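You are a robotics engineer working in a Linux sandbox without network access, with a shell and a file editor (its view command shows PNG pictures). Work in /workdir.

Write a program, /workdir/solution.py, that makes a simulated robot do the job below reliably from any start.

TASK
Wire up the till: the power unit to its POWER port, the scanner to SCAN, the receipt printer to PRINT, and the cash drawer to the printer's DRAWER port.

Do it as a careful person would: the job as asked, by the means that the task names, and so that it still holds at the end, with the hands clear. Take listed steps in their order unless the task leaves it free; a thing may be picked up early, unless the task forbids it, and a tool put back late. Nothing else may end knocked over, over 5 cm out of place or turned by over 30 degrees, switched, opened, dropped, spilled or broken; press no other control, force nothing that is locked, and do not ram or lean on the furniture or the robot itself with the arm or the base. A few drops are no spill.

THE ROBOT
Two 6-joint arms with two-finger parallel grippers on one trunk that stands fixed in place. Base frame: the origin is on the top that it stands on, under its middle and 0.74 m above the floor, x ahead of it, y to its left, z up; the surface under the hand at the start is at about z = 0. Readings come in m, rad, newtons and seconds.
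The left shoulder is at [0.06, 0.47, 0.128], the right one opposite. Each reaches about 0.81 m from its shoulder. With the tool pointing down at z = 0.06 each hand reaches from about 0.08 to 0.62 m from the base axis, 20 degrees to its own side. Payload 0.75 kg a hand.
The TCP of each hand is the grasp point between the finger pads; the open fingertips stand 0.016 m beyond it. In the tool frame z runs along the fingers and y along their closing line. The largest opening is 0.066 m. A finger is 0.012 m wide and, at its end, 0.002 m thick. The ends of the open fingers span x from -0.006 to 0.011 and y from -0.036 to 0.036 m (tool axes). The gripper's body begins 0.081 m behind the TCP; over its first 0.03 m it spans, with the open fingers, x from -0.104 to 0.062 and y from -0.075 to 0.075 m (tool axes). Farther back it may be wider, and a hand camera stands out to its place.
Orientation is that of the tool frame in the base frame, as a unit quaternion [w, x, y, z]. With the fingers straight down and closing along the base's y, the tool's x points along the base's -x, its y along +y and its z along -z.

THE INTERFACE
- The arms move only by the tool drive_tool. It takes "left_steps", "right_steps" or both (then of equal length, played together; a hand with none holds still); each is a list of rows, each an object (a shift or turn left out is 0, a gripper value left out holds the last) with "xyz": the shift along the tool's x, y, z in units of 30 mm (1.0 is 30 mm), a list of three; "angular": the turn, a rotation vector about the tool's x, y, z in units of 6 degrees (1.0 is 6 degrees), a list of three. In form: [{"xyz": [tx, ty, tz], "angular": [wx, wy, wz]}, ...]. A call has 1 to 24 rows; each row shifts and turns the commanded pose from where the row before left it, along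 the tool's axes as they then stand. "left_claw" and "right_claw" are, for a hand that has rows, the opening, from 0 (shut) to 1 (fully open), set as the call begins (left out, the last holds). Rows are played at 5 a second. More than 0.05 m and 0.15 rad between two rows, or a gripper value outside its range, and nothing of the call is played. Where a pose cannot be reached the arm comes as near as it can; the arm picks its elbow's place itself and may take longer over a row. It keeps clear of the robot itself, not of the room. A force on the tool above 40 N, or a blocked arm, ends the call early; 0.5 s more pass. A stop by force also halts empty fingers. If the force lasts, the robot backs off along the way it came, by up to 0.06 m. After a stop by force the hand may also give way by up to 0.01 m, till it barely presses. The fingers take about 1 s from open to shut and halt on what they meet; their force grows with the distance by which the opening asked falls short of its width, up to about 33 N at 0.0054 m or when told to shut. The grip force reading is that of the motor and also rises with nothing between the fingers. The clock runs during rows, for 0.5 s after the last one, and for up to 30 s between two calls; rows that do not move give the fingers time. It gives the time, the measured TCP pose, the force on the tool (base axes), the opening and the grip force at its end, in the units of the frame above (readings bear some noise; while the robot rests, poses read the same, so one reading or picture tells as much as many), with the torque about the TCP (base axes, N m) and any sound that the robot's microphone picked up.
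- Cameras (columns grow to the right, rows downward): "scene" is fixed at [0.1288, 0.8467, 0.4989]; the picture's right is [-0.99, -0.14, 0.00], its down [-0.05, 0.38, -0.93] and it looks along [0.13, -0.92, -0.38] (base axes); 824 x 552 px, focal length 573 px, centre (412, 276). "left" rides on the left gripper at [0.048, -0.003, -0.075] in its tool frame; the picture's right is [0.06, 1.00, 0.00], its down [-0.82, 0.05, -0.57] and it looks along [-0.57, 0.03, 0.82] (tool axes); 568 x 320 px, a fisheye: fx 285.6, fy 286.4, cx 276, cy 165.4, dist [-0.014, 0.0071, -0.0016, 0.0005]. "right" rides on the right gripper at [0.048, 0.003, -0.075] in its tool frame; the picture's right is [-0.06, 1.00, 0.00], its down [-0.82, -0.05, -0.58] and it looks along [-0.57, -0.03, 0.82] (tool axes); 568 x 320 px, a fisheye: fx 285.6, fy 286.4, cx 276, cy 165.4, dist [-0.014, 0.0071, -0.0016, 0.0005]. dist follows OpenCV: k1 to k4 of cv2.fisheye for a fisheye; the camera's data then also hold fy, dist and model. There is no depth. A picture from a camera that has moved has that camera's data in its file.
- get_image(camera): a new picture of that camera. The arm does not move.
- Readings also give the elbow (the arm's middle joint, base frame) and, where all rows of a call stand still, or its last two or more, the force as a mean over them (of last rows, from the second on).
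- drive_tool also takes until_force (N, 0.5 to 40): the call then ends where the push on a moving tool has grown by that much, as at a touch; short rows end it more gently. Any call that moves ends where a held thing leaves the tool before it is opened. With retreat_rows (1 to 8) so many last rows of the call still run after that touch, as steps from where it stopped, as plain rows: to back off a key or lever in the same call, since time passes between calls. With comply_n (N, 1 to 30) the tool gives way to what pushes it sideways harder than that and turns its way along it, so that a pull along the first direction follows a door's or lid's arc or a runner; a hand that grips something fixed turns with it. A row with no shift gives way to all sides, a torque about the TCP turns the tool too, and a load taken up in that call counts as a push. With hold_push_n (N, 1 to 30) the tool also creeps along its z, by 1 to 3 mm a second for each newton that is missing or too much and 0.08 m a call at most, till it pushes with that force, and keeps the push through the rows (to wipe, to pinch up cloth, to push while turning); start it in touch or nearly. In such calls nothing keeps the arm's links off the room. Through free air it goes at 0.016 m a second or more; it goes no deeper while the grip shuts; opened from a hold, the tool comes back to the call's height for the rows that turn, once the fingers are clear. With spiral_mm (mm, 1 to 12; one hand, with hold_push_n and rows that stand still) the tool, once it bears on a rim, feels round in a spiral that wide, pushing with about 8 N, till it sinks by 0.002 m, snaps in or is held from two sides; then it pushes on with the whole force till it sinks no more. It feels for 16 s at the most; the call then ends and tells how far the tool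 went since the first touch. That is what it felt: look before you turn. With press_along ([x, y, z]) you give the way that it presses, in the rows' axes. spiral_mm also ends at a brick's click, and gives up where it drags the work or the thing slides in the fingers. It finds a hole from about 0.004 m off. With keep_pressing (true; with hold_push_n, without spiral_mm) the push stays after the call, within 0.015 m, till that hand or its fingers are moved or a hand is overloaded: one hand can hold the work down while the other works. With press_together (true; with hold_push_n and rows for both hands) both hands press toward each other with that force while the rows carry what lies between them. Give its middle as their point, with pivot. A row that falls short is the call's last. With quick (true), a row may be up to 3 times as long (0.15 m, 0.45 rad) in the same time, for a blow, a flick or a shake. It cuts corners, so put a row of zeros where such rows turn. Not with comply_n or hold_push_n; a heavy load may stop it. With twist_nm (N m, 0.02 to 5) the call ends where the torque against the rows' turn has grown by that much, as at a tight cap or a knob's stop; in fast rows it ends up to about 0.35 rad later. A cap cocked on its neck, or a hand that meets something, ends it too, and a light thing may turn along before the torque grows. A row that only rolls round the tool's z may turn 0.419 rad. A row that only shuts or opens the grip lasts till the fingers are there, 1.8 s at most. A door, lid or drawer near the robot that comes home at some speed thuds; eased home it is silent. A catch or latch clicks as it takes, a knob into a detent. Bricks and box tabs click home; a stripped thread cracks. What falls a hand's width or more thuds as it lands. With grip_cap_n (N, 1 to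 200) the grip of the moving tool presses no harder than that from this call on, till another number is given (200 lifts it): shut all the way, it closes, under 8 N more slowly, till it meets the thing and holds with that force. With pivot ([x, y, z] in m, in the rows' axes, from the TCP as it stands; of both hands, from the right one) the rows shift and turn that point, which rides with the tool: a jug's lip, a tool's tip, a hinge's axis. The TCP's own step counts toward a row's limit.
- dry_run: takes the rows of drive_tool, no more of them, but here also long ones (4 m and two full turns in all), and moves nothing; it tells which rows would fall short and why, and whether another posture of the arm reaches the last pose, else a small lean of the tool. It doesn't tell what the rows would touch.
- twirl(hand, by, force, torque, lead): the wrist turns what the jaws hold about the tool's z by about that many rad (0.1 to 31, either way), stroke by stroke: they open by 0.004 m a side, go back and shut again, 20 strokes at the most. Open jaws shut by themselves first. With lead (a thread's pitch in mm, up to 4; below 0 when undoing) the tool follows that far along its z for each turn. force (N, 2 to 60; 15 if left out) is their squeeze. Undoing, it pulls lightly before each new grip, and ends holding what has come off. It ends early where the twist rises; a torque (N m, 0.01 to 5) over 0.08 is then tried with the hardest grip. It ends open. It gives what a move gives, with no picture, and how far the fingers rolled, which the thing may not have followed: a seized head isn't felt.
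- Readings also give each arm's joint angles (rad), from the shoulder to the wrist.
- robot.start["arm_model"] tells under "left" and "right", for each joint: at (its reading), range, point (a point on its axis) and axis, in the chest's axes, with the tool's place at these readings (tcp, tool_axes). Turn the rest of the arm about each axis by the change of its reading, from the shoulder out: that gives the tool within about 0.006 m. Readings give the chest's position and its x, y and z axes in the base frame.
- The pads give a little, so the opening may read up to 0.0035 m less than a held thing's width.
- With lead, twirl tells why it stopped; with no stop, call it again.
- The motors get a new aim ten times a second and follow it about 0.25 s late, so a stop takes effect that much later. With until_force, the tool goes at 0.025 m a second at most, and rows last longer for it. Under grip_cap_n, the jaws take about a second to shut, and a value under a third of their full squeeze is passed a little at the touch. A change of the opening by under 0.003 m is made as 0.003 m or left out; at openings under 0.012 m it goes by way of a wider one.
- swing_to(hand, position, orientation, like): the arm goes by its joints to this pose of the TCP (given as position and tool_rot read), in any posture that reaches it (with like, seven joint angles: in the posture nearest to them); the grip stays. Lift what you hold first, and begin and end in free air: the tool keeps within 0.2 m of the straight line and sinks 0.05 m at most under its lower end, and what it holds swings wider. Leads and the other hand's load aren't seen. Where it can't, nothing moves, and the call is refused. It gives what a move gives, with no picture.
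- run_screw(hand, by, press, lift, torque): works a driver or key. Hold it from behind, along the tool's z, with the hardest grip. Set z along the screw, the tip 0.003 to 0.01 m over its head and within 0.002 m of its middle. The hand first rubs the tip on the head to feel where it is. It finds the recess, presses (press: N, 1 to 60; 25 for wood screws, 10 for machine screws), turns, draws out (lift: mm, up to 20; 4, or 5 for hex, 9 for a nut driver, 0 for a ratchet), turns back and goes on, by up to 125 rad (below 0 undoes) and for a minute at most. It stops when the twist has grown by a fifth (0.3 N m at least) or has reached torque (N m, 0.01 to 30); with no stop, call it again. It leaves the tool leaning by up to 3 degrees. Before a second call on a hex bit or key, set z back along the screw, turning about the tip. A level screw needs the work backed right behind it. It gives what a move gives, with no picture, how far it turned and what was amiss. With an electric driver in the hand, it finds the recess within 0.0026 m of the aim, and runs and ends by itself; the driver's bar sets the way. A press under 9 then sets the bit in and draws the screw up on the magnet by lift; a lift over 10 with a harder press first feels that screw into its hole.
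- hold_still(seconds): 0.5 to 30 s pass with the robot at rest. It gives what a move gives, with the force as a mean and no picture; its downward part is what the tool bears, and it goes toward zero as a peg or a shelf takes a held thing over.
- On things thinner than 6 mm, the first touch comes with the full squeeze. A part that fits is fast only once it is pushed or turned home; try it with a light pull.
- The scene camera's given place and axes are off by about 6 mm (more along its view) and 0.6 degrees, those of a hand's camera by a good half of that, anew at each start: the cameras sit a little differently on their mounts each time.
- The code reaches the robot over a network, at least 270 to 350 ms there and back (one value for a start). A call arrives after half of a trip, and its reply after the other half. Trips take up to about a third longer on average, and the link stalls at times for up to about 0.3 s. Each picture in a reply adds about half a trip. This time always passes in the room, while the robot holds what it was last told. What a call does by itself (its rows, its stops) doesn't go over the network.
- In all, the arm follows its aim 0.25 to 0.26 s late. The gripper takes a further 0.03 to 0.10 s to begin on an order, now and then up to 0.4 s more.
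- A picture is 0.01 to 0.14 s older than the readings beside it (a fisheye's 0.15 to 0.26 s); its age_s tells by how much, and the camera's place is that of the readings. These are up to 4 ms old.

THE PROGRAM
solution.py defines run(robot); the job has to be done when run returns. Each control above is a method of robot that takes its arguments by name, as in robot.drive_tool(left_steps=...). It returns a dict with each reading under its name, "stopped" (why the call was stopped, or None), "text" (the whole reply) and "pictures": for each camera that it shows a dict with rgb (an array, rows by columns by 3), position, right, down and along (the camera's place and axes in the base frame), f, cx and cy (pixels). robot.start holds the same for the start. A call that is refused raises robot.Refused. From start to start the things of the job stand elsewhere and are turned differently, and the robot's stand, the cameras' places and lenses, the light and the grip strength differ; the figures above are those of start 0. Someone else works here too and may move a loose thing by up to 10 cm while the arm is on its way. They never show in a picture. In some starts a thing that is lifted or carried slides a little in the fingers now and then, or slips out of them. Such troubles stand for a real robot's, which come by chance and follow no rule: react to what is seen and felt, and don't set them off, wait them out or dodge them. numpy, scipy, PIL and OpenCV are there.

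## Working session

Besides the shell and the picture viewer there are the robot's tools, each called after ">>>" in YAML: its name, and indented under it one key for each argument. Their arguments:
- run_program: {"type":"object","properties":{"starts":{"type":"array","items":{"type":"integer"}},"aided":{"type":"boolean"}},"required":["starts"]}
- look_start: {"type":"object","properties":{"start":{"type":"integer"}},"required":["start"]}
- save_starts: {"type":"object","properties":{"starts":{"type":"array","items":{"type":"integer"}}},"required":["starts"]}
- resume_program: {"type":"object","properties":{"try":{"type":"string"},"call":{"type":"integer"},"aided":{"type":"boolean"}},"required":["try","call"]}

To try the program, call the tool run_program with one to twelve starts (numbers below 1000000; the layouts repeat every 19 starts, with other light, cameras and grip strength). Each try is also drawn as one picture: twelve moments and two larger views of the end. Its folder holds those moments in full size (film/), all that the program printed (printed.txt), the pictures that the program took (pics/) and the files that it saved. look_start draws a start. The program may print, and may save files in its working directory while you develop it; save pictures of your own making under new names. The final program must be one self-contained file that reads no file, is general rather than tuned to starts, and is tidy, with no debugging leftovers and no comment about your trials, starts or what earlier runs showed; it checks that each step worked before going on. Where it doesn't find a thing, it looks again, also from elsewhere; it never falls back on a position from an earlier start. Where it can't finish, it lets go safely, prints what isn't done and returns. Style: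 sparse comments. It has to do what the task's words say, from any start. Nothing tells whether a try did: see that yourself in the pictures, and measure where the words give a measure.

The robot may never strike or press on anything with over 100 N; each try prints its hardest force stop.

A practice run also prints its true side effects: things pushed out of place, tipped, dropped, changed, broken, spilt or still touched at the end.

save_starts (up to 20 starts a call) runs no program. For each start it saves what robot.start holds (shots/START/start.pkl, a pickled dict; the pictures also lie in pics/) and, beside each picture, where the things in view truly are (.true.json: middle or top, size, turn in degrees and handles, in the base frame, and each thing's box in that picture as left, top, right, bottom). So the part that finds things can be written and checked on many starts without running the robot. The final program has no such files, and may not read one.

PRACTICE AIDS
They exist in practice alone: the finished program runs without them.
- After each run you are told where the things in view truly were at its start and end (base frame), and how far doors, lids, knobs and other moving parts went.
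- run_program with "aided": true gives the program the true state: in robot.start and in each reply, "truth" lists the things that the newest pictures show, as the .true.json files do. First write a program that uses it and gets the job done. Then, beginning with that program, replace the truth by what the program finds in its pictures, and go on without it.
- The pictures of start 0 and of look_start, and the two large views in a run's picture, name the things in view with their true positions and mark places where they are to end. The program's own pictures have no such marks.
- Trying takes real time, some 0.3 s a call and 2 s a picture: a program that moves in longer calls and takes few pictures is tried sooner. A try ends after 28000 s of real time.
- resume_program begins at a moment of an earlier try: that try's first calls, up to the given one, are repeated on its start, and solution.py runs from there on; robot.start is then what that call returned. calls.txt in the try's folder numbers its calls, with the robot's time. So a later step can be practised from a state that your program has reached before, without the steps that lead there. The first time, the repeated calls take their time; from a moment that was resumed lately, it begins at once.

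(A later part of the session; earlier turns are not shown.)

```bash
cd /workdir && sed -n 1200,1740p dev/final_v7.py
```

```text
        return None

    def approach(self, arm, grasp, width):
        """The arm's joints on the way down to a grasp and up again, if it keeps clear."""
        poses = grasp @ shift(z=-0.045), grasp @ shift(z=-0.02), grasp, shift(z=0.03) @ grasp
        path = [arm.joints_for(M) for M in poses]
        return path if all(q is not None for q in path) and self.is_clear(arm, path, width, 0.006, -1) else None

    def grasps(self, arm, colour, plug, port, covered, kind=None):
        """Ways to take a plug, best first: (cost, tool pose, opening, joints). With no port, just to move it."""
        alongs, tilts, skews = kind or (FOR_A_PORT if port else FOR_A_MOVE)
        failed = sum(norm(F[:2, 3] - plug[:2, 3]) < 0.025 for F in self.tried)
        choices = []
        for along, skew in itertools.product(alongs, skews):
            width = 0.027 + 0.0003 * abs(skew)
            M, (x, y) = plug @ frame(rot(2, np.radians(skew)), (along, 0, 0)), PATCH
            between = covered(apply(M, np.c_[0.012 * x + 0.003, 0.007 * y, 0 * x + 0.008]))
            beside = max(covered(apply(M, np.c_[0.008 * x - 0.001, side * width / 2 + 0.005 * y, 0 * x - 0.003]))
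                         for side in (1, -1))
            for tilt, lean in itertools.product(tilts, (0, 8, -8, 16, -16)):
                M = grasp_pose(plug, along, skew, tilt, lean, width, 0.0042 if beside > 0.1 else 0.002)
                cost = abs(along - alongs[0]) * 120 + abs(tilt - tilts[0]) / 12 + 7 * beside + 40 * between
                cost += abs(skew / 12) ** 1.6 + abs(lean / 8) ** 1.6 + 3 * failed + wariness(M, self.tried)
                choices.append((cost, M, width))
        for cost, M, width in sorted(choices, key=lambda choice: choice[0]):
            path = self.approach(arm, M, width)
            if path and port:
                held = squared(inv(M) @ plug)
                goal = self.port_path(arm, colour, port, held)
                # The plug may tip a little in the fingers.
                tipped = (self.port_path(arm, colour, port, held @ frame(rot(1, a)), 0.002) for a in (0.06, -0.06))
                path = goal and all(tipped) and abs(goal[0][5] - path[2][5]) < 3.6 and path + goal
            if path:
                yield cost, M, width, path

    def pinches(self, arm, colour, plug, covered, beyond):
        """Ways to take a plug's cable beyond some length, best first: (length, cable frame, tool pose, opening)."""
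        read, choices = self.sampler(lambda pic: lead_cover(pic, colour)), []
        sites = [(length, site) for length, site in self.trace(colour, plug)
                 if length > beyond and read(apply(site, PIECE)).mean() > 0.6]
        for (length, site), skew in itertools.product(sites, (0, 20, -20, 40, -40, 55, -55)):
            width, (x, y) = 0.018 + 0.0002 * abs(skew), PATCH
            jaws = np.c_[0.01 * x, (width / 2 + 0.004) * y, 0 * x]
            crowd = covered(apply(site @ frame(rot(2, np.radians(skew))), jaws))
            for tilt, lean in itertools.product((10, 25, -10, 35), (0, 8, -8, 16, -16)):
                M = grasp_pose(site, 0, skew, tilt, lean, width, -0.0005)
                cost = 20 * length + abs(skew) / 25 + abs(lean) / 6 + abs(tilt - 10) / 20
                choices.append((cost + 25 * crowd + 2 * wariness(M, self.pinched), length, site, M, width))
        for _, length, site, M, width in sorted(choices, key=lambda choice: choice[0]):
            if self.approach(arm, M, width):
                yield length, site, M, width

    def best_grasp(self, arm, colour, plug, port, covered):
        """The best grasp that the arm can get to and go on from: (cost, tool pose, opening)."""
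        for cost, M, width, path in itertools.islice(self.grasps(arm, colour, plug, port, covered), 60):
            if not self.accepts(arm, path) or not self.route(arm, M @ shift(z=-0.045), width):
                continue
            end = self.seat(port, colour, -0.022) @ inv(squared(inv(M) @ plug)) if port else shift(-0.02, 0, 0.02) @ M
            if self.carry_legs(arm, shift(z=0.02) @ M, end):
                return cost, M, width
        return np.inf, None, None

    # ---- handling

    def grip(self, arm, grasp):
        """Goes down from above a grasp and closes the fingers. Returns where the tool then was."""
        self.pictures = []
        self.glide(arm, grasp @ shift(z=-0.024))
        self.glide(arm, grasp @ shift(z=-0.009))
        for _ in range(2):
            self.creep(arm, (grasp - arm.tool())[:3, 3])
            if arm.force[2] > 6 or not 0.001 < arm.tool()[2, 3] - grasp[2, 3] < 0.0045:
                break
        reached = arm.tool()
        if norm((reached - grasp)[:3, 3]) > 0.0055 or reached[2, 3] - grasp[2, 3] > 0.0045:
            raise Trouble('the fingers did not get down')
        self.play(arm, [], 0, rest=5)
        return reached

    def take(self, arm, plug, grasp):
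        arm.held = squared(inv(self.grip(arm, grasp)) @ plug)
        if arm.gap < 0.003:
            raise Trouble('the fingers missed the plug')

    def pick(self, arm, colour, plug, grasp, width):
        """Takes a lying plug and lifts it a little."""
        self.tried.append(grasp)
        if not self.travel(arm, grasp @ shift(z=-0.045), width):
            raise Trouble('no way to the plug')
        seen, share = fit_lying(unhidden(self.look(arm), colour), colour, plug)
        moved = to_vector(inv(plug) @ seen)
        if share < 0.3 or norm(moved[:2]) > 0.007 or abs(moved[5]) > 0.2:
            raise Trouble('the plug has moved')
        self.take(arm, seen, shift(*(seen - plug)[:2, 3]) @ grasp)
        self.glide(arm, shift(z=0.02) @ arm.tool())

    def refit_held(self, arm, colour, pic):
        """Measures how the plug sits in the fingers, where it may have slid. Returns how well its outline fits."""
        if arm.gap < 0.012:
            raise Trouble('the plug has slipped')
        eye = arm.camera_in_tool()
        M, support = fit_held(pic, colour, inv(eye) @ arm.held)
        if support >= 10:
            arm.held = eye @ M
        return support

    def check_alone(self, arm, colour, pic):
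        """Makes sure that no other lead lies across the held plug or along it between the fingers."""
        foreign, to_camera = other_leads(pic, colour) * pic['free'], inv(arm.camera_in_tool())
        between = silhouette(pic, pic['camera'] @ to_camera @ arm.held, 0.8 * BOX) & pic['free']
        across = foreign[between > 0].sum() / (between.sum() + 1)
        along = sample(foreign, project(pic, apply(to_camera @ squared(arm.held), TOP_LINES))).mean(1).max()
        if across > 0.06 or along > 0.45:
            raise Trouble('the fingers hold another lead with the plug')

    def check_hold(self, arm, colour):
        """Makes sure that the fingers hold the plug as planned."""
        pic, planned, tries = self.look(arm), arm.held, len(self.tried)
        support = self.refit_held(arm, colour, pic)
        slid = norm((arm.held - planned)[:3, 3])
        if support < 12 or not 0.015 < arm.gap < 0.01605 + 0.0002 * tries or slid > 0.0045 + 0.0005 * tries:
            raise Trouble('the fingers do not hold the plug squarely')
        self.check_alone(arm, colour, pic)

    def carry(self, arm, goal):
        """Brings the held plug to the pose `goal`."""
        legs = self.carry_legs(arm, arm.tool(arm.aim), goal @ inv(arm.held))
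        if legs is None:
            raise Trouble('no way to carry the plug')
        for leg in legs:
            self.play(arm, leg, rest=0)
            if arm.gap < 0.012:
                raise Trouble('the plug has slipped out')

    def let_go(self, arm):
        """Sets down what the hand holds, opens it and draws it back."""
        if arm.held is not None and arm.gap > 0.003:
            tip = apply(arm.tool() @ arm.held, (0.03, 0, 0))
            if tip[0] > self.row[0, 3] - 0.015:
                self.glide(arm, shift(self.row[0, 3] - 0.02 - tip[0]) @ arm.tool())
            lowest = min(apply(arm.tool() @ arm.held, HULL)[:, 2].min(), self.clearance(arm, arm.q, 0.027)[1])
            self.glide(arm, shift(z=0.002 - lowest) @ arm.tool())
        self.release(arm)

    def release(self, arm):
        arm.held = None
        self.pictures = []
        self.play(arm, [], 0.027, rest=3)
        for away in (arm.tool() @ shift(z=-0.045), shift(z=0.04) @ arm.tool(), shift(-0.02, 0, 0.02) @ arm.tool()):
            path = arm.line(arm.tool(), away, 0.012)
            if self.is_clear(arm, path, 0.027, min(0.003, self.clearance(arm, arm.q, 0.027)[0] - 0.001), -1):
                return self.play(arm, path)

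    def tip_pose(self, arm, colour, port):
        """Sees where the held plug's tip is, in the port's frame."""
        pic = self.look(arm)
        if colour == 'black':
            pic['free'] &= 1 - silhouette(pic, self.port(port), *dark_edges(port))
        self.refit_held(arm, colour, pic)
        camera = inv(self.row) @ pic['camera']
        fit = locate_camera(pic, camera, 6, (0.002, 0.005))
        if fit:
            camera = fit[0]
        plug = self.row @ camera @ inv(arm.camera_in_tool()) @ arm.held
        return inv(self.port(port)) @ plug @ shift(BODY[0] / 2 + TIP[colour])

    def tracker(self, arm, colour, port):
        """Looks at the held plug and returns a function that gives its tip's pose from the joint readings."""
        in_tool = inv(arm.tool()) @ self.port(port) @ self.tip_pose(arm, colour, port)
        return lambda: inv(self.port(port)) @ arm.tool() @ in_tool

    def align(self, arm, colour, port, offset):
        """Brings the tip just before the hole and returns its tracker."""
        tip = self.tracker(arm, colour, port)
        for depth in (-0.012, -0.005) * 3:
            move = self.port(port) @ shift(depth, *offset) @ inv(self.port(port) @ tip())
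            self.glide(arm, move @ arm.tool(), step=0.003)
            tip = self.tracker(arm, colour, port)
            if depth > -0.01 and norm(to_vector(tip())[3:]) < 0.05:
                break
        for attempt in range(6):
            miss = np.r_[-0.001, offset] - tip()[:3, 3]
            if miss[0] < 0.002 and norm(miss[1:]) < 0.0007 + 0.0001 * attempt:
                break
            self.creep(arm, miss * (1, 0.7, 0.7), 0.02 * (miss[0] < 1.5 * norm(miss[1:])))
        return tip

    def press(self, arm, colour, port, tip):
        """Pushes the plug along the port's axis, harder step by step, till it snaps in. Returns whether it is in."""
        aim, q, first = arm.aim, arm.q, tip()
        axes, rates = self.port(port)[:3, :3], arm.rates(arm.q)
        lever = (self.port(port) @ first - arm.tool())[:3, 3]
        load = rates.T @ np.r_[axes[:, 0], np.cross(lever, axes[:, 0])] / STIFFNESS
        roll, yaw = (np.linalg.solve(rates, np.r_[np.cross(lever, w), w]) for w in np.radians(axes.T[::2]))
        rocking = np.repeat([roll + yaw, -roll - yaw, yaw - roll, roll - yaw], 2, 0)
        # The shoulder gives way, and the arm counts as blocked if it lags by more.
        most = min(28, 0.118 / abs(load).max())
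        depths, side, self.snapped = [first[0, 3]], np.zeros(3), False
        for force, rock in ((0, 0), (6, 0), (11, 0), (16, 0), (20, 0.7), (24, 1), (28, 1.5), (28, 2), (28, 2), (36, 2)):
            reach = max(depths[-1], 0.004) - depths[0]
            push = min(force, most * max(1, force / 28)) * load
            goal = aim + push + np.linalg.solve(rates, np.r_[axes @ (side + (reach, 0, 0)), 0, 0, 0])
            aims = [(arm.aim + goal) / 2] + (list(goal + rock * rocking) if rock else []) + [goal]
            try:
                self.play(arm, aims)
            except Trouble:
                return self.snapped or tip()[0, 3] > 0.006
            now = tip()[:3, 3]
            depths.append(now[0])
            if force < 1:
                first[1:3, 3] = now[1:]
            else:
                side[1:] -= 0.7 * (now - first[:3, 3])[1:]
            stalled = force > 15 and now[0] < max(min(0.0055, depths[1] + 0.001), min(0.0075, depths[1] + 0.0005))
            missed = (stalled and depths[0] < 0.003) or (force > 10 and now[0] < 0.0033)
            if self.snapped or missed or -arm.force @ axes[:, 0] > 32 or now[0] > HOME[colour] + 0.004:
                break
        self.play(arm, list(np.linspace(arm.aim, arm.q + aim - q, 3)[1:]))
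        return self.snapped or (depths[-1] > 0.006 and not missed)

    def withdraw(self, arm, tip):
        self.glide(arm, shift(-0.022 - tip()[0, 3]) @ arm.tool())

    def insert(self, arm, colour, port):
        """Puts the plug that is held in front of a port into it, and lets go."""
        for offset in np.array([(0, 0), (0, -0.7), (0, -1.8), (0, 1.5)]) / 1000:
            tip = self.align(arm, colour, port, offset)
            if self.press(arm, colour, port, tip):
                return self.release(arm)
            self.withdraw(arm, tip)
        raise Trouble('the plug did not find the hole')

    def look_at_port(self, arm, colour, port):
        """The pose of the plug in a port, seen from above; None if there is no plug."""
        seat = self.seat(port, colour)
        for back, tilt in ((0.012, 12), (0.03, 25), (0.04, 35)):
            if self.travel(arm, shift(-back) @ tool_pose(*seat[:3, 3], 0, tilt) @ shift(z=-0.055), 0.04):
                pic = self.look(arm)
                fit = locate_camera(pic, inv(self.row) @ pic['camera'], 6, (0.002, 0.005))
                camera = self.row @ fit[0] if fit else pic['camera']
                M = fit_plugged(pic, colour, inv(camera) @ seat)
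                if M is not None:
                    return camera @ M
        return None

    def regrip(self, colour, port, plug):
        """Takes a plug that sticks in a port. Returns the arm that holds it, or None."""
        arms = sorted(self.arms, key=lambda arm: abs(arm.shoulder[1] - plug[1, 3]))
        for distance, arm, tilt in itertools.product((0.045, 0.028), arms, (32, 24, 40)):
            grasp = grasp_pose(plug, -0.003, 0, tilt, 0, 0.027, 0.002)
            if (self.port_path(arm, colour, port, squared(inv(grasp) @ plug))
                    and self.travel(arm, grasp @ shift(z=-distance), 0.027)):
                self.take(arm, plug, grasp)
                return arm
        return None

    def confirm(self, arm, colour, port):
        """Makes sure that the plug in a port is home; if it is not, takes it afresh and pushes again."""
        self.home.discard(port)
        self.seated.pop(port, None)
        for attempt in range(5):
            plug = self.look_at_port(arm, colour, port)
            if plug is None:
                break
            off = to_vector(inv(self.seat(port, colour)) @ plug)
            short, askew = -off[0], norm(off[4:]) > 0.1
            if short < 0.0022 and not askew:
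                self.home.add(port)
            else:
                arm = self.regrip(colour, port, plug)
            if port in self.home or arm is None:
                self.seated[port] = colour
                return
            if attempt == 4:
                break
            tip = self.tracker(arm, colour, port)
            if short > 0.003 and (askew or attempt % 2):
                self.withdraw(arm, tip)
                self.insert(arm, colour, port)
            else:
                self.press(arm, colour, port, tip)
                self.release(arm)
        raise Trouble(f'no plug is home in {port}')

    def is_toppled(self, plug):
        """Whether a plug was found to lie on its side."""
        return any(norm((M - plug)[:3, 3]) < 0.03 for M in self.toppled)

    def anchors(self, colour):
        return [self.seat(port, colour) for port, each in self.seated.items() if each == colour]

    def is_slack(self, colour, place, length=0):
        """Whether the part of a lead that is `length` behind its loose plug can be brought to a place."""
        return all(norm((place - anchor)[:3, 3]) < TETHER - length for anchor in self.anchors(colour))

    def good_spots(self, colour, port, spots, covered, toppled=False):
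        """Of some (cost, pose) for a plug, those from which it can be taken to its port, best first."""
        patch = np.c_[0.028 * PATCH[0] + 0.003, 0.024 * PATCH[1], 0 * PATCH[0] - 0.004]
        spots = [(cost + 25 * covered(apply(M, patch)), M) for cost, M in spots
                 if M[0, 3] < self.row[0, 3] - 0.07 and self.is_slack(colour, M)]
        return (M for _, M in sorted(spots, key=lambda spot: spot[0]) if self.is_handy(colour, M, port, toppled))

    def move_aside(self, arm, colour, plug, port, toppled=False):
        """Lays a plug down where it can be taken for its port. Returns whether it could."""
        covered = self.crowding(plug, colour)
        _, grasp, width = self.best_grasp(arm, colour, plug, None, covered)
        if grasp is None:
            return False
        held = squared(inv(grasp) @ plug)
        turns = np.array((0, 25, -25, -50, -90)) * np.sign(heading(plug))
        steps = itertools.product(np.arange(-0.09, 0.16, 0.03), np.arange(-0.39, 0.4, 0.03), turns)
        spots = [(10 * np.hypot(x, y) + abs(turn) / 40, shift(x, y) @ laid_flat(plug, heading(plug) + turn))
                 for x, y, turn in steps if np.hypot(x, y) > 0.04]
        for spot in self.good_spots(colour, port, spots, covered, toppled):
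            q = arm.joints_for(spot @ inv(held))
            if (q is not None and self.is_clear(arm, [q], width, 0.008, -1)
                    and self.carry_legs(arm, shift(z=0.02) @ grasp, shift(z=0.012) @ spot @ inv(held))):
                self.pick(arm, colour, plug, grasp, width)
                if 0.015 < arm.gap < 0.0175:
                    pic = self.look(arm)
                    self.refit_held(arm, colour, pic)
                    self.check_alone(arm, colour, pic)
                self.carry(arm, shift(z=0.012) @ spot)
                self.let_go(arm)
                return True
        return False

    def pull_free(self, arm, colour, plug, port, snag):
        """Draws a plug into the open by its raised cable, so that other leads slide off. Returns whether it could."""
        covered = self.crowding(plug, colour, whole_lead=True)
        for length, site, grasp, width in itertools.islice(self.pinches(arm, colour, plug, covered, snag), 25):
            x, y, _ = plug[:3, 3] - site[:3, 3]
            bearing = np.degrees(np.arctan2(y, x))
            spots = [(12 * distance + abs(turn) / 57, laid_flat(plug, bearing + turn) @ shift(-distance))
                     for turn in range(-60, 61, 15) for distance in max(0.05, snag + 0.02) + 0.02 * np.arange(6)]
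            spots = [(cost, M) for cost, M in spots
                     if apply(M, (-length, 0, 0))[0] > 0.03 and self.is_slack(colour, M @ shift(-length), length)]
            for spot in itertools.islice(self.good_spots(colour, port, spots, covered), 12):
                step = apply(spot, (-length, 0, 0))[:2] - site[:2, 3]
                rise = min(0.8 * length, 0.08)
                stops = [shift(*part * step, z) @ grasp
                         for part, z in ((0, 0.008), (0.1, rise), (0.7, rise), (1, 0.008))]
                legs = [arm.line(A, B, 0.01) for A, B in zip(stops, stops[1:])]
                if (all(self.is_clear(arm, leg, width, 0.005, 0) for leg in legs) and self.accepts(arm, sum(legs, []))
                        and self.travel(arm, grasp @ shift(z=-0.045), width)):
                    self.pinched.append(grasp)
                    self.grip(arm, grasp)
                    for stop in stops:
                        self.glide(arm, stop, until_force=None if stop is stops[0] else TUG)
                    self.release(arm)
                    return True
        return False

    def meeting(self, giver, colour, plug, grasp, port):
        """A plug's pose in the air as the giver holds it and as the other hand is to take it, or None."""
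        taker, held = self.other(giver), squared(inv(grasp) @ plug)
        places = itertools.product(np.arange(0.15, self.row[0, 3] - 0.08, 0.03), np.arange(-0.2, 0.21, 0.04),
                                   range(-120, 121, 20))
        for x, y, turn in sorted(places, key=lambda v: norm(v[:2] - plug[:2, 3]) + abs(v[2]) / 600):
            M = frame(rot(2, np.radians(heading(plug) + turn)), (x, y, 0.09))
            for roll in (np.pi / 4, -np.pi / 4) if self.is_slack(colour, M, 0.04) else ():
                given, taken = M @ frame(rot(0, roll)), M @ frame(rot(0, -roll))
                tools = given @ inv(held), taken @ TAKING
                giving, taking = ([arm.joints_for(tool @ shift(z=z)) for z in (0.005, -0.055)]
                                  for arm, tool in zip((giver, taker), tools))
                if (all(q is not None for q in giving + taking) and self.is_apart(giver, giving[0], taking[1])
                        and self.is_clear(giver, giving, 0.027, 0.015, 0.04)
                        and self.is_clear(taker, taking, 0.027, 0.015, 0.04)
                        and self.carry_legs(giver, shift(z=0.02) @ grasp, tools[0])
                        and self.carry_legs(taker, tools[1], self.seat(port, colour, -0.022) @ TAKING)):
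                    return given, taken
        return None

    def take_over(self, taker, colour, plug):
        """Takes a plug out of the other hand, which then leaves."""
        giver = self.other(taker)
        if not any(self.travel(taker, plug @ TAKING @ shift(z=-distance), 0.027) for distance in (0.055, 0.04)):
            raise Trouble('no way to the other hand')
        pic, finger = self.look(taker), FINGER + (0, giver.gap / 2, 0)
        pic['free'] &= 1 - silhouette(pic, giver.tool(), finger, finger * (1, -1, 1))
        M, count, share = fit_outline(pic, inv(pic['camera']) @ plug, np.repeat((0.003, 0.05), 3), plug_outline,
                                      colour, (9, 6, 3, 2))
        if share > 0.5:
            plug = frame(plug[:3, :3], (pic['camera'] @ M)[:3, 3])
        self.take(taker, plug, plug @ TAKING)
        if not 0.015 < taker.gap < 0.0175:
            self.release(taker)
            raise Trouble('the second hand did not get the plug')
        self.release(giver)
        self.park(giver)

    def hand_over(self, arm, colour, plug, port):
        """Passes a plug that lies on its side from hand to hand, so that its flanks are held. Returns the taker."""
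        self.toppled = [M for M in self.toppled if norm((M - plug)[:3, 3]) > 0.03]
        covered, turned = self.crowding(plug, colour), plug @ frame(rot(2, np.pi))
        givers = [giver for giver in self.arms if self.port_path(self.other(giver), colour, port, inv(TAKING))]
        options = [(*way[:3], giver) for giver in givers
                   for way in itertools.islice(self.grasps(giver, colour, turned, None, covered, BY_THE_NOSE), 2)
                   if way[0] < AWKWARD + 3]
        for cost, grasp, width, giver in sorted(options, key=lambda option: option[0]):
            meeting = self.meeting(giver, colour, plug, grasp, port)
            if meeting:
                self.pick(giver, colour, plug, grasp, width)
                if not is_sideways(giver):
                    self.let_go(giver)
                    return None
                self.carry(giver, meeting[0])
                self.take_over(self.other(giver), colour, giver.tool() @ giver.held @ inv(meeting[0]) @ meeting[1])
                return self.other(giver)
        if not self.move_aside(arm, colour, plug, port, toppled=True):
            raise Trouble('the plug lies on its side and cannot be passed on')
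        return None

    def is_handy(self, colour, plug, port, toppled):
        """Whether a plug lying so could be taken plainly and put into the port; a toppled one by passing it on."""
        for arm, tilt in itertools.product(self.arms, (32, 24)):
            grasp = grasp_pose(plug, *((0.012, 180) if toppled else (-0.003, 0)), tilt, 0, 0.027, 0.002)
            last, held = (self.other(arm), inv(TAKING)) if toppled else (arm, squared(inv(grasp) @ plug))
            q = arm.joints_for(grasp)
            if q is not None and np.all(self.clearance(arm, q, 0.027) > (0.008, -1, 0.045)):
                if self.port_path(last, colour, port, held) and (not toppled or self.approach(arm, grasp, 0.027)):
                    return True
        return False

    def choose_end(self, colour, ports):
        """Finds the loose ends of a lead and picks the easiest: (arm, plug, port)."""
        ports = sorted(ports, key=lambda p: -PORTS[p][0])
        middle = np.mean([self.port(p)[1, 3] for p in ports])
        plugs = sorted(self.search(colour, middle, len(ports)), key=lambda M: -M[1, 3])
        if not plugs:
            raise NotFound(f'no loose {colour} plug was found')
        if len(plugs) >= len(ports) == 2:
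            pairs = [(plugs[0], ports[0]), (plugs[-1], ports[1])]
        else:
            pairs = [(M, ports[0 if heading(M) > 0 else -1]) for M in plugs]
        options = []
        for (plug, port), arm in itertools.product(pairs, self.arms):
            grasps = self.grasps(arm, colour, plug, port, self.crowding(plug, colour))
            cost = min(next(grasps, (np.inf,))[0], AWKWARD + 3)
            reach = norm(plug[:3, 3] - arm.shoulder) + 4 * abs(self.port(port)[1, 3] - arm.shoulder[1])
            # A lead that is pushed rather than pulled can roll its other plug over, or shove it deeper into a loop.
            other = max(self.anchors(colour) or plugs, key=lambda M: norm((M - plug)[:2, 3]))
            pushed = max(norm((other - plug)[:2, 3]) - norm((other - self.port(port))[:2, 3]), 0)
            deeper = self.loops_round(colour, other) & self.loops_round(colour, other @ shift(pushed / 2))
            variety = self.random.uniform(0, 1.5 * max(len(self.tried) - 1, 0))
            cost += 2 * reach + (75 if deeper else 25) * pushed + 20 * self.is_toppled(plug)
            options.append((cost + variety, arm, plug, port))
        return min(options, key=lambda option: option[0])[1:]

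    def fetch(self, arm, colour, plug, port):
        """Takes a plug for its port and returns the arm; a plug that lies awkwardly is only moved into the open."""
        cost, grasp, width = self.best_grasp(arm, colour, plug, port, self.crowding(plug, colour))
        snag = self.snag(colour, plug) if len(self.pinched) < 3 else 0
        for beyond in [snag] * bool(snag) + [0] * bool(cost > AWKWARD + 1.5 * len(self.pinched)):
            if any(self.pull_free(a, colour, plug, port, beyond) for a in (arm, self.other(arm))):
                return None
        if grasp is None:
            if self.move_aside(arm, colour, plug, port):
                return None
            self.tried.append(plug)
            raise Trouble('the plug cannot be taken')
        self.pick(arm, colour, plug, grasp, width)
        if is_sideways(arm):
            self.toppled.append(plug)
            self.let_go(arm)
            return None
        return arm

    def connect_end(self, colour, ports):
        """One attempt at one loose end of a lead."""
        arm, plug, port = self.choose_end(colour, ports)
        plug = self.inspect(arm, colour, plug)
        arm = (self.hand_over if self.is_toppled(plug) else self.fetch)(arm, colour, plug, port)
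        if arm is None:
            return
        self.check_hold(arm, colour)
        if self.port_path(arm, colour, port, arm.held, 0.002) is None:
            raise Trouble('the plug cannot be put in the way it is held')
        self.carry(arm, self.seat(port, colour, -0.022))
        try:
            self.insert(arm, colour, port)
        except Trouble as trouble:
            print(f'Setback: {trouble}')
            self.recover()
        self.confirm(arm, colour, port)
        self.forget()

    def connect(self, colour, *ports):
        self.forget()
        fruitless = 0
        for _ in range(18):
            missing = [p for p in ports if p not in self.seated]
            if not missing or fruitless == 2:
                return
            try:
                self.connect_end(colour, missing)
            except Trouble as trouble:
                print(f'Setback: {trouble}')
                fruitless += isinstance(trouble, NotFound)
                self.recover()

    def recover(self):
        for arm in self.arms:
            if arm.held is not None or arm.gap < 0.02 or arm.tool()[2, 3] < 0.045:
                for step in (self.let_go, self.release):
                    try:
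                        step(arm)
                        break
                    except Trouble:
                        continue

    def check_all(self):
        """Looks at every plug once more; those that have come out count as loose again."""
        for port in [port for port in PORTS if port in self.seated]:
            try:
                self.confirm(self.left if self.port(port)[1, 3] > 0.04 else self.right, self.seated[port], port)
            except Trouble as trouble:
                print(f'Setback: {trouble}')
                self.recover()


def run(robot):
    job = Job(robot)
    try:
        for arm in (job.right, job.left):
            job.calibrate(arm)
        for _ in range(3):
            for lead in LEADS:
                job.connect(*lead)
            job.check_all()
            if len(job.home) == len(PORTS):
                break
    except Trouble as trouble:
        print('Stopped:', trouble)
    for arm in job.arms:
        try:
            job.park(arm)
        except Trouble as trouble:
            print(f'The {arm.name} arm is not parked: {trouble}')
    missing = [port for _, *ports in LEADS for port in ports if port not in job.home]
    print('Not plugged in: ' + ', '.join(missing) if missing else 'All four leads are plugged in.')
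```

```bash
cd /workdir && cat dev/final.py; tail -c 200 src/c_plug.py | cat -A | tail -5; head -3 src/d_arm.py; tail -3 src/b_face.py | cat -A; head -3 src/c_plug.py | cat -A; head -3 src/e_rig.py | cat -A
```

```text
"""Builds the self-contained program from src, without the notes."""
import ast,glob,sys
src=''.join(open(f).read() for f in sorted(glob.glob('/workdir/src/?_*.py')))
lines=src.split('\n'); drop=set()
for n in ast.walk(ast.parse(src)):
    if isinstance(n,ast.Expr) and isinstance(n.value,ast.Call) and getattr(n.value.func,'id','')=='note':
        a=n.value.args
        if a and getattr(a[0],'value','')=='TROUBLE':
            lines[n.lineno-1]=' '*n.col_offset+"print(f'Setback: {trouble}')"
        else: drop|=set(range(n.lineno-1,n.end_lineno))
out='\n'.join(l for i,l in enumerate(lines) if i not in drop).rstrip('\n')+'\n'
compile(out,'solution','exec'); assert 'note(' not in out
open(sys.argv[1] if len(sys.argv)>1 else '/workdir/solution.py','w').write(out)
print(len(out.split('\n')),'lines; longest',max(map(len,out.split('\n'))))
 least and (stem_contrast(pic, like, M) or 0) > 0.28) or (known and share > 0.6)$
        if distinct and all(norm((P - M)[:3, 3]) > 0.014 for P in plugs):$
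            plugs.append(M)$
    return plugs$
# ---------------------------------------------------------------- the arms
UPPER_ARM, FOREARM, HAND = np.array([0.05955, 0, 0.3]), 0.3, 0.1997
JOINT_LOW = np.array([-3.0, -1.75, 0.5, -2.95, 0.2, -2.98])
    return max(filter(None, fits), key=lambda fit: fit[2], default=None)$
$
$
# ---------------------------------------------------------------- plugs$
# Plug frame: origin in the middle of the body, x towards the tip, z up.$
BODY, ROUNDING = np.array([0.030, 0.017, 0.015]), 0.003$
# ---------------------------------------------------------------- moving and looking$
# What stands on the counter, in the row frame (mm): x from, x to, y from, y to, height.$
FURNITURE = np.array([$
```

```bash
cd /workdir && printf '\n\n' >> src/c_plug.py && python3 dev/final.py dev/final_v7.py && grep -n -B3 '^# -----' dev/final_v7.py | head -40; python3 -m pyflakes dev/final_v7.py 2>&1 | head; python3 -m pycodestyle --max-line-length=120 dev/final_v7.py 2>&1 | head; cp dev/final_v7.py solution.py; md5sum solution.py dev/final_v7.py
```

```text
1743 lines; longest 120
7-from numpy.linalg import inv, norm
8-from scipy.spatial.transform import Rotation
9-
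10:# ---------------------------------------------------------------- geometry
--
55-    return r, np.stack([(f(v + step * e) - r) / step for e in np.eye(len(v))], -1)
56-
57-
58:# ---------------------------------------------------------------- pictures
--
80-    return cv2.GaussianBlur(image, (0, 0), sigma)
81-
82-
83:# ---------------------------------------------------------------- the devices' faces
--
278-    return max(filter(None, fits), key=lambda fit: fit[2], default=None)
279-
280-
281:# ---------------------------------------------------------------- plugs
--
559-    return plugs
560-
561-
562:# ---------------------------------------------------------------- the arms
--
692-        return np.vstack([hand, fore, beam]), np.r_[np.zeros(len(hand)), np.full(len(fore), 0.037), np.full(4, 0.013)]
693-
694-
695:# ---------------------------------------------------------------- moving and looking
--
973-        self.find_eye(arm, pics)
974-
975-
976:# ---------------------------------------------------------------- the job
python3.13: No module named pyflakes
python3.13: No module named pycodestyle
1dc6126e951e7f84aa5f094f0371b6ee  solution.py
1dc6126e951e7f84aa5f094f0371b6ee  dev/final_v7.py
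```

>>> run_program:
  starts: [700,701,702,703,704,705,706,707,708,709,710,711]
  aided: false

```text
start 700: the program ran to its end; ended at 614 s after 347 calls; force stops 0; side effects: none; picture: runs/082_start700/film.png
truly, at the start (base frame, m): red lead middle [0.315, 0.228, 0.003]; red plug middle [0.278, 0.449, 0.008], turned 10.0 degrees; red plug middle [0.353, 0.007, 0.008], turned -170.0 degrees; yellow lead middle [0.271, -0.097, 0.003]; yellow plug middle [0.286, 0.128, 0.008], turned -4.0 degrees; yellow plug middle [0.256, -0.323, 0.008], turned 176.0 degrees; blue lead middle [0.256, 0.001, 0.003]; blue plug middle [0.276, 0.224, 0.008], turned -5.0 degrees; blue plug middle [0.238, -0.222, 0.008], turned 175.0 degrees; black lead middle [0.152, -0.057, 0.003]; black plug middle [0.136, 0.166, 0.008], turned 4.0 degrees; black plug middle [0.167, -0.281, 0.008], turned -176.0 degrees
truly, at the end (base frame, m): red lead middle [0.263, 0.259, 0.014]; red plug middle [0.367, 0.385, 0.032], turned -90.0 degrees; red plug middle [0.367, 0.145, 0.032], turned -90.0 degrees; yellow lead middle [0.251, -0.243, 0.015]; yellow plug middle [0.369, -0.168, 0.033], turned -90.0 degrees; yellow plug middle [0.369, -0.3, 0.032], turned -90.0 degrees; blue lead middle [0.254, 0.17, 0.016]; blue plug middle [0.366, 0.27, 0.032], turned -89.0 degrees; blue plug middle [0.367, 0.075, 0.032], turned -90.0 degrees; black lead middle [0.251, -0.054, 0.015]; black plug middle [0.367, 0.005, 0.032], turned -90.0 degrees; black plug middle [0.367, -0.102, 0.032], turned -90.0 degrees; front fence middle [0.338, 0.594, 0.029], turned 0.0 degrees; price ticket middle [0.213, 0.66, 0.03], turned -90.0 degrees; price ticket middle [0.263, 0.66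, 0.03], turned -90.0 degrees; lane divider middle [0.368, 0.642, 0.038], turned -90.0 degrees
All four leads are plugged in.

start 701: the program ran to its end; ended at 778 s after 425 calls; force stops 0; side effects: none; picture: runs/082_start701/film.png
truly, at the start (base frame, m): red lead middle [0.32, 0.128, 0.003]; red plug middle [0.31, 0.352, 0.008], turned 3.0 degrees; red plug middle [0.33, -0.096, 0.008], turned -177.0 degrees; yellow lead middle [0.31, -0.261, 0.003]; yellow plug middle [0.264, -0.04, 0.008], turned 12.0 degrees; yellow plug middle [0.357, -0.483, 0.008], turned -168.0 degrees; blue lead middle [0.194, 0.093, 0.003]; blue plug middle [0.166, 0.315, 0.008], turned 7.0 degrees; blue plug middle [0.223, -0.129, 0.008], turned -173.0 degrees; black lead middle [0.191, -0.075, 0.003]; black plug middle [0.163, 0.147, 0.008], turned 7.0 degrees; black plug middle [0.219, -0.297, 0.008], turned -173.0 degrees
truly, at the end (base frame, m): red lead middle [0.263, 0.26, 0.015]; red plug middle [0.366, 0.385, 0.032], turned -89.0 degrees; red plug middle [0.367, 0.145, 0.032], turned -90.0 degrees; yellow lead middle [0.25, -0.239, 0.015]; yellow plug middle [0.368, -0.168, 0.032], turned -90.0 degrees; yellow plug middle [0.369, -0.3, 0.032], turned -90.0 degrees; blue lead middle [0.255, 0.171, 0.015]; blue plug middle [0.367, 0.27, 0.032], turned -90.0 degrees; blue plug middle [0.367, 0.075, 0.033], turned -89.0 degrees; black lead middle [0.251, -0.051, 0.015]; black plug middle [0.367, 0.005, 0.032], turned -90.0 degrees; black plug middle [0.367, -0.102, 0.032], turned -90.0 degrees; front fence middle [0.338, 0.594, 0.029], turned 0.0 degrees; price ticket middle [0.213, 0.66, 0.03], turned -90.0 degrees; price ticket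 middle [0.263, 0.66, 0.03], turned -90.0 degrees; lane divider middle [0.368, 0.642, 0.038], turned -90.0 degrees
All four leads are plugged in.

start 702: the program ran to its end; ended at 884 s after 479 calls; force stops 0; side effects: none; picture: runs/082_start702/film.png
truly, at the start (base frame, m): red lead middle [0.306, 0.09, 0.004]; red plug middle [0.287, 0.311, 0.008], turned -6.0 degrees; red plug middle [0.354, -0.129, 0.008], turned -176.0 degrees; yellow lead middle [0.361, -0.259, 0.003]; yellow plug middle [0.358, -0.033, 0.008], turned 1.0 degrees; yellow plug middle [0.364, -0.485, 0.008], turned -179.0 degrees; blue lead middle [0.324, 0.097, 0.003]; blue plug middle [0.347, 0.317, 0.008], turned 0.0 degrees; blue plug middle [0.31, -0.124, 0.008], turned -171.0 degrees; black lead middle [0.321, -0.13, 0.004]; black plug middle [0.346, 0.093, 0.008], turned -6.0 degrees; black plug middle [0.295, -0.353, 0.008], turned 172.0 degrees
truly, at the end (base frame, m): red lead middle [0.263, 0.256, 0.015]; red plug middle [0.367, 0.385, 0.032], turned -90.0 degrees; red plug middle [0.367, 0.145, 0.032], turned -90.0 degrees; yellow lead middle [0.252, -0.246, 0.015]; yellow plug middle [0.369, -0.168, 0.033], turned -90.0 degrees; yellow plug middle [0.369, -0.3, 0.032], turned -89.0 degrees; blue lead middle [0.256, 0.166, 0.016]; blue plug middle [0.367, 0.27, 0.032], turned -90.0 degrees; blue plug middle [0.366, 0.075, 0.033], turned -89.0 degrees; black lead middle [0.252, -0.052, 0.016]; black plug middle [0.366, 0.006, 0.033], turned -91.0 degrees; black plug middle [0.367, -0.102, 0.032], turned -89.0 degrees
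Setback: the fingers do not hold the plug squarely
Setback: the plug cannot be put in the way it is held
All four leads are plugged in.

start 703: the program ran to its end; ended at 666 s after 379 calls; force stops 0; side effects: none; picture: runs/082_start703/film.png
truly, at the start (base frame, m): red lead middle [0.338, 0.09, 0.003]; red plug middle [0.338, 0.315, 0.008], turned 0.0 degrees; red plug middle [0.332, -0.134, 0.008], turned 176.0 degrees; yellow lead middle [0.334, -0.257, 0.003]; yellow plug middle [0.35, -0.033, 0.008], turned 3.0 degrees; yellow plug middle [0.308, -0.481, 0.008], turned 175.0 degrees; blue lead middle [0.259, -0.041, 0.003]; blue plug middle [0.225, 0.18, 0.008], turned 9.0 degrees; blue plug middle [0.295, -0.262, 0.008], turned -171.0 degrees; black lead middle [0.178, -0.15, 0.003]; black plug middle [0.15, 0.072, 0.008], turned 7.0 degrees; black plug middle [0.205, -0.372, 0.008], turned -173.0 degrees
truly, at the end (base frame, m): red lead middle [0.263, 0.26, 0.014]; red plug middle [0.367, 0.385, 0.032], turned -90.0 degrees; red plug middle [0.367, 0.145, 0.032], turned -90.0 degrees; yellow lead middle [0.251, -0.247, 0.016]; yellow plug middle [0.369, -0.168, 0.033], turned -90.0 degrees; yellow plug middle [0.369, -0.3, 0.032], turned -90.0 degrees; blue lead middle [0.255, 0.169, 0.015]; blue plug middle [0.367, 0.27, 0.032], turned -89.0 degrees; blue plug middle [0.367, 0.075, 0.032], turned -90.0 degrees; black lead middle [0.251, -0.049, 0.014]; black plug middle [0.367, 0.005, 0.032], turned -91.0 degrees; black plug middle [0.366, -0.102, 0.032], turned -89.0 degrees
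All four leads are plugged in.

start 704: the program ran to its end; ended at 887 s after 529 calls; force stops 1, the hardest at 41 N; side effects: none; picture: runs/082_start704/film.png
truly, at the start (base frame, m): red lead middle [0.331, 0.063, 0.003]; red plug middle [0.344, 0.287, 0.008], turned -3.0 degrees; red plug middle [0.318, -0.161, 0.008], turned 177.0 degrees; yellow lead middle [0.322, -0.25, 0.003]; yellow plug middle [0.339, -0.025, 0.008], turned -4.0 degrees; yellow plug middle [0.304, -0.475, 0.008], turned 176.0 degrees; blue lead middle [0.202, 0.151, 0.003]; blue plug middle [0.259, 0.368, 0.008], turned -15.0 degrees; blue plug middle [0.145, -0.066, 0.008], turned 165.0 degrees; black lead middle [0.204, -0.109, 0.003]; black plug middle [0.171, 0.113, 0.008], turned 10.0 degrees; black plug middle [0.236, -0.331, 0.008], turned -172.0 degrees
truly, at the end (base frame, m): red lead middle [0.264, 0.258, 0.013]; red plug middle [0.367, 0.385, 0.032], turned -90.0 degrees; red plug middle [0.367, 0.145, 0.032], turned -90.0 degrees; yellow lead middle [0.251, -0.232, 0.014]; yellow plug middle [0.369, -0.168, 0.032], turned -90.0 degrees; yellow plug middle [0.369, -0.3, 0.032], turned -90.0 degrees; blue lead middle [0.27, 0.145, 0.02]; blue plug middle [0.367, 0.27, 0.032], turned -90.0 degrees; blue plug middle [0.367, 0.074, 0.032], turned -88.0 degrees; black lead middle [0.266, -0.086, 0.015]; black plug middle [0.367, 0.005, 0.032], turned -91.0 degrees; black plug middle [0.367, -0.102, 0.032], turned -89.0 degrees
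All four leads are plugged in.

start 705: the program ran to its end; ended at 653 s after 369 calls; force stops 0; side effects: none; picture: runs/082_start705/film.png
truly, at the start (base frame, m): red lead middle [0.335, 0.221, 0.003]; red plug middle [0.347, 0.445, 0.008], turned -3.0 degrees; red plug middle [0.324, -0.003, 0.008], turned 177.0 degrees; yellow lead middle [0.252, -0.061, 0.003]; yellow plug middle [0.276, 0.164, 0.008], turned -4.0 degrees; yellow plug middle [0.23, -0.286, 0.008], turned 174.0 degrees; blue lead middle [0.221, 0.104, 0.003]; blue plug middle [0.216, 0.328, 0.008], turned 2.0 degrees; blue plug middle [0.226, -0.12, 0.008], turned -180.0 degrees; black lead middle [0.3, -0.129, 0.004]; black plug middle [0.229, 0.081, 0.009], turned 30.0 degrees; black plug middle [0.34, -0.348, 0.008], turned -169.0 degrees
truly, at the end (base frame, m): red lead middle [0.267, 0.277, 0.013]; red plug middle [0.367, 0.385, 0.032], turned -91.0 degrees; red plug middle [0.367, 0.145, 0.033], turned -90.0 degrees; yellow lead middle [0.251, -0.227, 0.014]; yellow plug middle [0.369, -0.168, 0.032], turned -90.0 degrees; yellow plug middle [0.369, -0.3, 0.032], turned -90.0 degrees; blue lead middle [0.256, 0.164, 0.015]; blue plug middle [0.367, 0.27, 0.032], turned -89.0 degrees; blue plug middle [0.366, 0.075, 0.032], turned -88.0 degrees; black lead middle [0.264, -0.093, 0.016]; black plug middle [0.367, 0.005, 0.032], turned -90.0 degrees; black plug middle [0.366, -0.103, 0.032], turned -89.0 degrees; front fence middle [0.338, 0.594, 0.029], turned 0.0 degrees; fittings block middle [0.338, 0.642, 0.01], turned -90.0 degrees
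All four leads are plugged in.

start 706: the program ran to its end; ended at 1092 s after 631 calls; force stops 0; side effects: none; picture: runs/082_start706/film.png
truly, at the start (base frame, m): red lead middle [0.236, 0.061, 0.003]; red plug middle [0.255, 0.284, 0.008], turned -5.0 degrees; red plug middle [0.216, -0.163, 0.008], turned 175.0 degrees; yellow lead middle [0.154, -0.087, 0.003]; yellow plug middle [0.163, 0.139, 0.008], turned -2.0 degrees; yellow plug middle [0.145, -0.312, 0.008], turned 178.0 degrees; blue lead middle [0.111, 0.109, 0.003]; blue plug middle [0.153, 0.329, 0.008], turned -12.0 degrees; blue plug middle [0.082, -0.112, 0.008], turned 174.0 degrees; black lead middle [0.043, -0.118, 0.003]; black plug middle [0.075, 0.104, 0.008], turned -8.0 degrees; black plug middle [0.012, -0.34, 0.008], turned 172.0 degrees
truly, at the end (base frame, m): red lead middle [0.163, 0.26, 0.015]; red plug middle [0.267, 0.385, 0.032], turned -90.0 degrees; red plug middle [0.267, 0.145, 0.032], turned -90.0 degrees; yellow lead middle [0.15, -0.231, 0.013]; yellow plug middle [0.269, -0.168, 0.031], turned -90.0 degrees; yellow plug middle [0.269, -0.3, 0.032], turned -90.0 degrees; blue lead middle [0.156, 0.167, 0.015]; blue plug middle [0.267, 0.27, 0.032], turned -89.0 degrees; blue plug middle [0.267, 0.074, 0.032], turned -89.0 degrees; black lead middle [0.167, -0.096, 0.014]; black plug middle [0.266, 0.005, 0.032], turned -91.0 degrees; black plug middle [0.266, -0.103, 0.032], turned -87.0 degrees; display leaflet middle [0.512, 0.65, 0.133], turned -90.0 degrees
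Setback: the fingers do not hold the plug squarely
Setback: the fingers hold another lead with the plug
All four leads are plugged in.

start 707: the program ran to its end; ended at 736 s after 416 calls; force stops 0; side effects: none; picture: runs/082_start707/film.png
truly, at the start (base frame, m): red lead middle [0.335, 0.177, 0.003]; red plug middle [0.333, 0.402, 0.008], turned 0.0 degrees; red plug middle [0.336, -0.047, 0.008], turned -180.0 degrees; yellow lead middle [0.259, -0.18, 0.003]; yellow plug middle [0.271, 0.045, 0.008], turned -3.0 degrees; yellow plug middle [0.246, -0.406, 0.008], turned 177.0 degrees; blue lead middle [0.305, -0.038, 0.003]; blue plug middle [0.272, 0.183, 0.008], turned 9.0 degrees; blue plug middle [0.339, -0.26, 0.008], turned -171.0 degrees; black lead middle [0.119, -0.025, 0.003]; black plug middle [0.161, 0.195, 0.008], turned -11.0 degrees; black plug middle [0.076, -0.245, 0.008], turned 169.0 degrees; front fence middle [0.338, 0.544, 0.029], turned 0.0 degrees; lane divider middle [0.368, 0.592, 0.038], turned -90.0 degrees; price ticket middle [0.263, 0.61, 0.03], turned -90.0 degrees; lane divider middle [0.368, 0.64, 0.038], turned -90.0 degrees
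truly, at the end (base frame, m): red lead middle [0.265, 0.217, 0.014]; red plug middle [0.367, 0.335, 0.032], turned -90.0 degrees; red plug middle [0.367, 0.095, 0.032], turned -90.0 degrees; yellow lead middle [0.251, -0.292, 0.015]; yellow plug middle [0.369, -0.218, 0.032], turned -90.0 degrees; yellow plug middle [0.369, -0.35, 0.032], turned -90.0 degrees; blue lead middle [0.255, 0.119, 0.015]; blue plug middle [0.367, 0.22, 0.032], turned -89.0 degrees; blue plug middle [0.367, 0.025, 0.033], turned -90.0 degrees; black lead middle [0.251, -0.103, 0.015]; black plug middle [0.367, -0.045, 0.032], turned -91.0 degrees; black plug middle [0.367, -0.152, 0.033], turned -89.0 degrees; front fence middle [0.338, 0.544, 0.029], turned 0.0 degrees; fittings block middle [0.338, 0.592, 0.01], turned -90.0 degrees; display leaflet middle [0.611, 0.6, 0.133], turned -90.0 degrees
Setback: the fingers did not get down
All four leads are plugged in.

start 708: the program ran to its end; ended at 589 s after 355 calls; force stops 0; side effects: none; picture: runs/082_start708/film.png
truly, at the start (base frame, m): red lead middle [0.3, 0.099, 0.003]; red plug middle [0.276, 0.322, 0.008], turned 6.0 degrees; red plug middle [0.324, -0.124, 0.008], turned -174.0 degrees; yellow lead middle [0.178, -0.158, 0.004]; yellow plug middle [0.128, 0.062, 0.008], turned 9.0 degrees; yellow plug middle [0.237, -0.376, 0.008], turned -166.0 degrees; blue lead middle [0.228, 0.016, 0.003]; blue plug middle [0.248, 0.239, 0.008], turned -5.0 degrees; blue plug middle [0.21, -0.207, 0.008], turned 175.0 degrees; black lead middle [0.18, -0.043, 0.003]; black plug middle [0.191, 0.178, 0.008], turned 2.0 degrees; black plug middle [0.169, -0.261, 0.008], turned -168.0 degrees
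truly, at the end (base frame, m): red lead middle [0.263, 0.262, 0.015]; red plug middle [0.367, 0.385, 0.032], turned -90.0 degrees; red plug middle [0.367, 0.145, 0.032], turned -90.0 degrees; yellow lead middle [0.251, -0.234, 0.015]; yellow plug middle [0.369, -0.168, 0.033], turned -90.0 degrees; yellow plug middle [0.369, -0.3, 0.032], turned -90.0 degrees; blue lead middle [0.255, 0.166, 0.014]; blue plug middle [0.367, 0.27, 0.032], turned -89.0 degrees; blue plug middle [0.367, 0.075, 0.032], turned -90.0 degrees; black lead middle [0.265, -0.087, 0.016]; black plug middle [0.367, 0.005, 0.032], turned -90.0 degrees; black plug middle [0.366, -0.103, 0.032], turned -87.0 degrees; front fence middle [0.338, 0.594, 0.029], turned 0.0 degrees; fittings block middle [0.338, 0.642, 0.01], turned -90.0 degrees
All four leads are plugged in.

start 709: the program ran to its end; ended at 749 s after 436 calls; force stops 0; side effects: none; picture: runs/082_start709/film.png
truly, at the start (base frame, m): red lead middle [0.275, 0.183, 0.003]; red plug middle [0.217, 0.399, 0.008], turned 15.0 degrees; red plug middle [0.332, -0.034, 0.008], turned -165.0 degrees; yellow lead middle [0.227, -0.199, 0.003]; yellow plug middle [0.249, 0.026, 0.008], turned -6.0 degrees; yellow plug middle [0.203, -0.423, 0.008], turned 174.0 degrees; blue lead middle [0.229, 0.01, 0.003]; blue plug middle [0.254, 0.233, 0.008], turned -5.0 degrees; blue plug middle [0.19, -0.21, 0.008], turned 165.0 degrees; black lead middle [0.128, -0.009, 0.003]; black plug middle [0.147, 0.214, 0.008], turned -5.0 degrees; black plug middle [0.109, -0.232, 0.008], turned 175.0 degrees
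truly, at the end (base frame, m): red lead middle [0.263, 0.261, 0.015]; red plug middle [0.367, 0.385, 0.032], turned -90.0 degrees; red plug middle [0.367, 0.145, 0.032], turned -90.0 degrees; yellow lead middle [0.251, -0.244, 0.016]; yellow plug middle [0.369, -0.168, 0.032], turned -90.0 degrees; yellow plug middle [0.369, -0.3, 0.032], turned -89.0 degrees; blue lead middle [0.255, 0.17, 0.014]; blue plug middle [0.367, 0.27, 0.032], turned -90.0 degrees; blue plug middle [0.367, 0.075, 0.032], turned -90.0 degrees; black lead middle [0.251, -0.05, 0.014]; black plug middle [0.367, 0.005, 0.032], turned -91.0 degrees; black plug middle [0.367, -0.102, 0.032], turned -89.0 degrees; front fence middle [0.338, 0.594, 0.029], turned 0.0 degrees; lane divider middle [0.368, 0.642, 0.038], turned -90.0 degrees; fittings block middle [0.338, 0.642, 0.01], turned -90.0 degrees; lane divider middle [0.368, 0.69, 0.038], turned -90.0 degrees
All four leads are plugged in.

start 710: the program ran to its end; ended at 688 s after 391 calls; force stops 0; side effects: none; picture: runs/082_start710/film.png
truly, at the start (base frame, m): red lead middle [0.302, 0.125, 0.003]; red plug middle [0.305, 0.349, 0.008], turned -1.0 degrees; red plug middle [0.308, -0.098, 0.008], turned -174.0 degrees; yellow lead middle [0.294, -0.231, 0.003]; yellow plug middle [0.273, -0.006, 0.008], turned 3.0 degrees; yellow plug middle [0.316, -0.456, 0.008], turned -175.0 degrees; blue lead middle [0.245, 0.057, 0.003]; blue plug middle [0.245, 0.28, 0.008], turned 0.0 degrees; blue plug middle [0.246, -0.168, 0.008], turned -180.0 degrees; black lead middle [0.196, -0.119, 0.003]; black plug middle [0.19, 0.105, 0.008], turned 2.0 degrees; black plug middle [0.202, -0.343, 0.008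], turned -178.0 degrees
truly, at the end (base frame, m): red lead middle [0.263, 0.261, 0.014]; red plug middle [0.367, 0.385, 0.032], turned -90.0 degrees; red plug middle [0.367, 0.145, 0.032], turned -90.0 degrees; yellow lead middle [0.252, -0.25, 0.015]; yellow plug middle [0.369, -0.168, 0.032], turned -90.0 degrees; yellow plug middle [0.369, -0.3, 0.032], turned -89.0 degrees; blue lead middle [0.255, 0.171, 0.015]; blue plug middle [0.367, 0.27, 0.032], turned -90.0 degrees; blue plug middle [0.367, 0.075, 0.033], turned -90.0 degrees; black lead middle [0.251, -0.048, 0.015]; black plug middle [0.367, 0.006, 0.032], turned -92.0 degrees; black plug middle [0.367, -0.102, 0.033], turned -90.0 degrees; front fence middle [0.338, 0.594, 0.029], turned 0.0 degrees; price ticket middle [0.213, 0.66, 0.03], turned -90.0 degrees; price ticket middle [0.263, 0.66, 0.03], turned -90.0 degrees; lane divider middle [0.368, 0.642, 0.038], turned -90.0 degrees
All four leads are plugged in.

start 711: the program ran to its end; ended at 603 s after 354 calls; force stops 0; side effects: none; picture: runs/082_start711/film.png
truly, at the start (base frame, m): red lead middle [0.33, 0.148, 0.003]; red plug middle [0.311, 0.371, 0.008], turned 5.0 degrees; red plug middle [0.349, -0.076, 0.008], turned -175.0 degrees; yellow lead middle [0.287, -0.169, 0.003]; yellow plug middle [0.28, 0.057, 0.008], turned 2.0 degrees; yellow plug middle [0.294, -0.395, 0.008], turned -178.0 degrees; blue lead middle [0.25, 0.024, 0.003]; blue plug middle [0.203, 0.243, 0.008], turned 12.0 degrees; blue plug middle [0.297, -0.195, 0.008], turned -168.0 degrees; black lead middle [0.185, -0.11, 0.003]; black plug middle [0.179, 0.114, 0.008], turned 2.0 degrees; black plug middle [0.191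, -0.334, 0.008], turned -178.0 degrees
truly, at the end (base frame, m): red lead middle [0.263, 0.26, 0.015]; red plug middle [0.366, 0.385, 0.032], turned -90.0 degrees; red plug middle [0.367, 0.145, 0.032], turned -90.0 degrees; yellow lead middle [0.251, -0.243, 0.016]; yellow plug middle [0.369, -0.168, 0.033], turned -90.0 degrees; yellow plug middle [0.369, -0.3, 0.032], turned -90.0 degrees; blue lead middle [0.255, 0.168, 0.015]; blue plug middle [0.367, 0.27, 0.032], turned -90.0 degrees; blue plug middle [0.367, 0.075, 0.032], turned -90.0 degrees; black lead middle [0.251, -0.059, 0.016]; black plug middle [0.367, 0.005, 0.032], turned -88.0 degrees; black plug middle [0.367, -0.102, 0.033], turned -89.0 degrees; front fence middle [0.338, 0.594, 0.029], turned 0.0 degrees; price ticket middle [0.213, 0.66, 0.03], turned -90.0 degrees; price ticket middle [0.263, 0.66, 0.03], turned -90.0 degrees; lane divider middle [0.368, 0.642, 0.038], turned -90.0 degrees
All four leads are plugged in.
```

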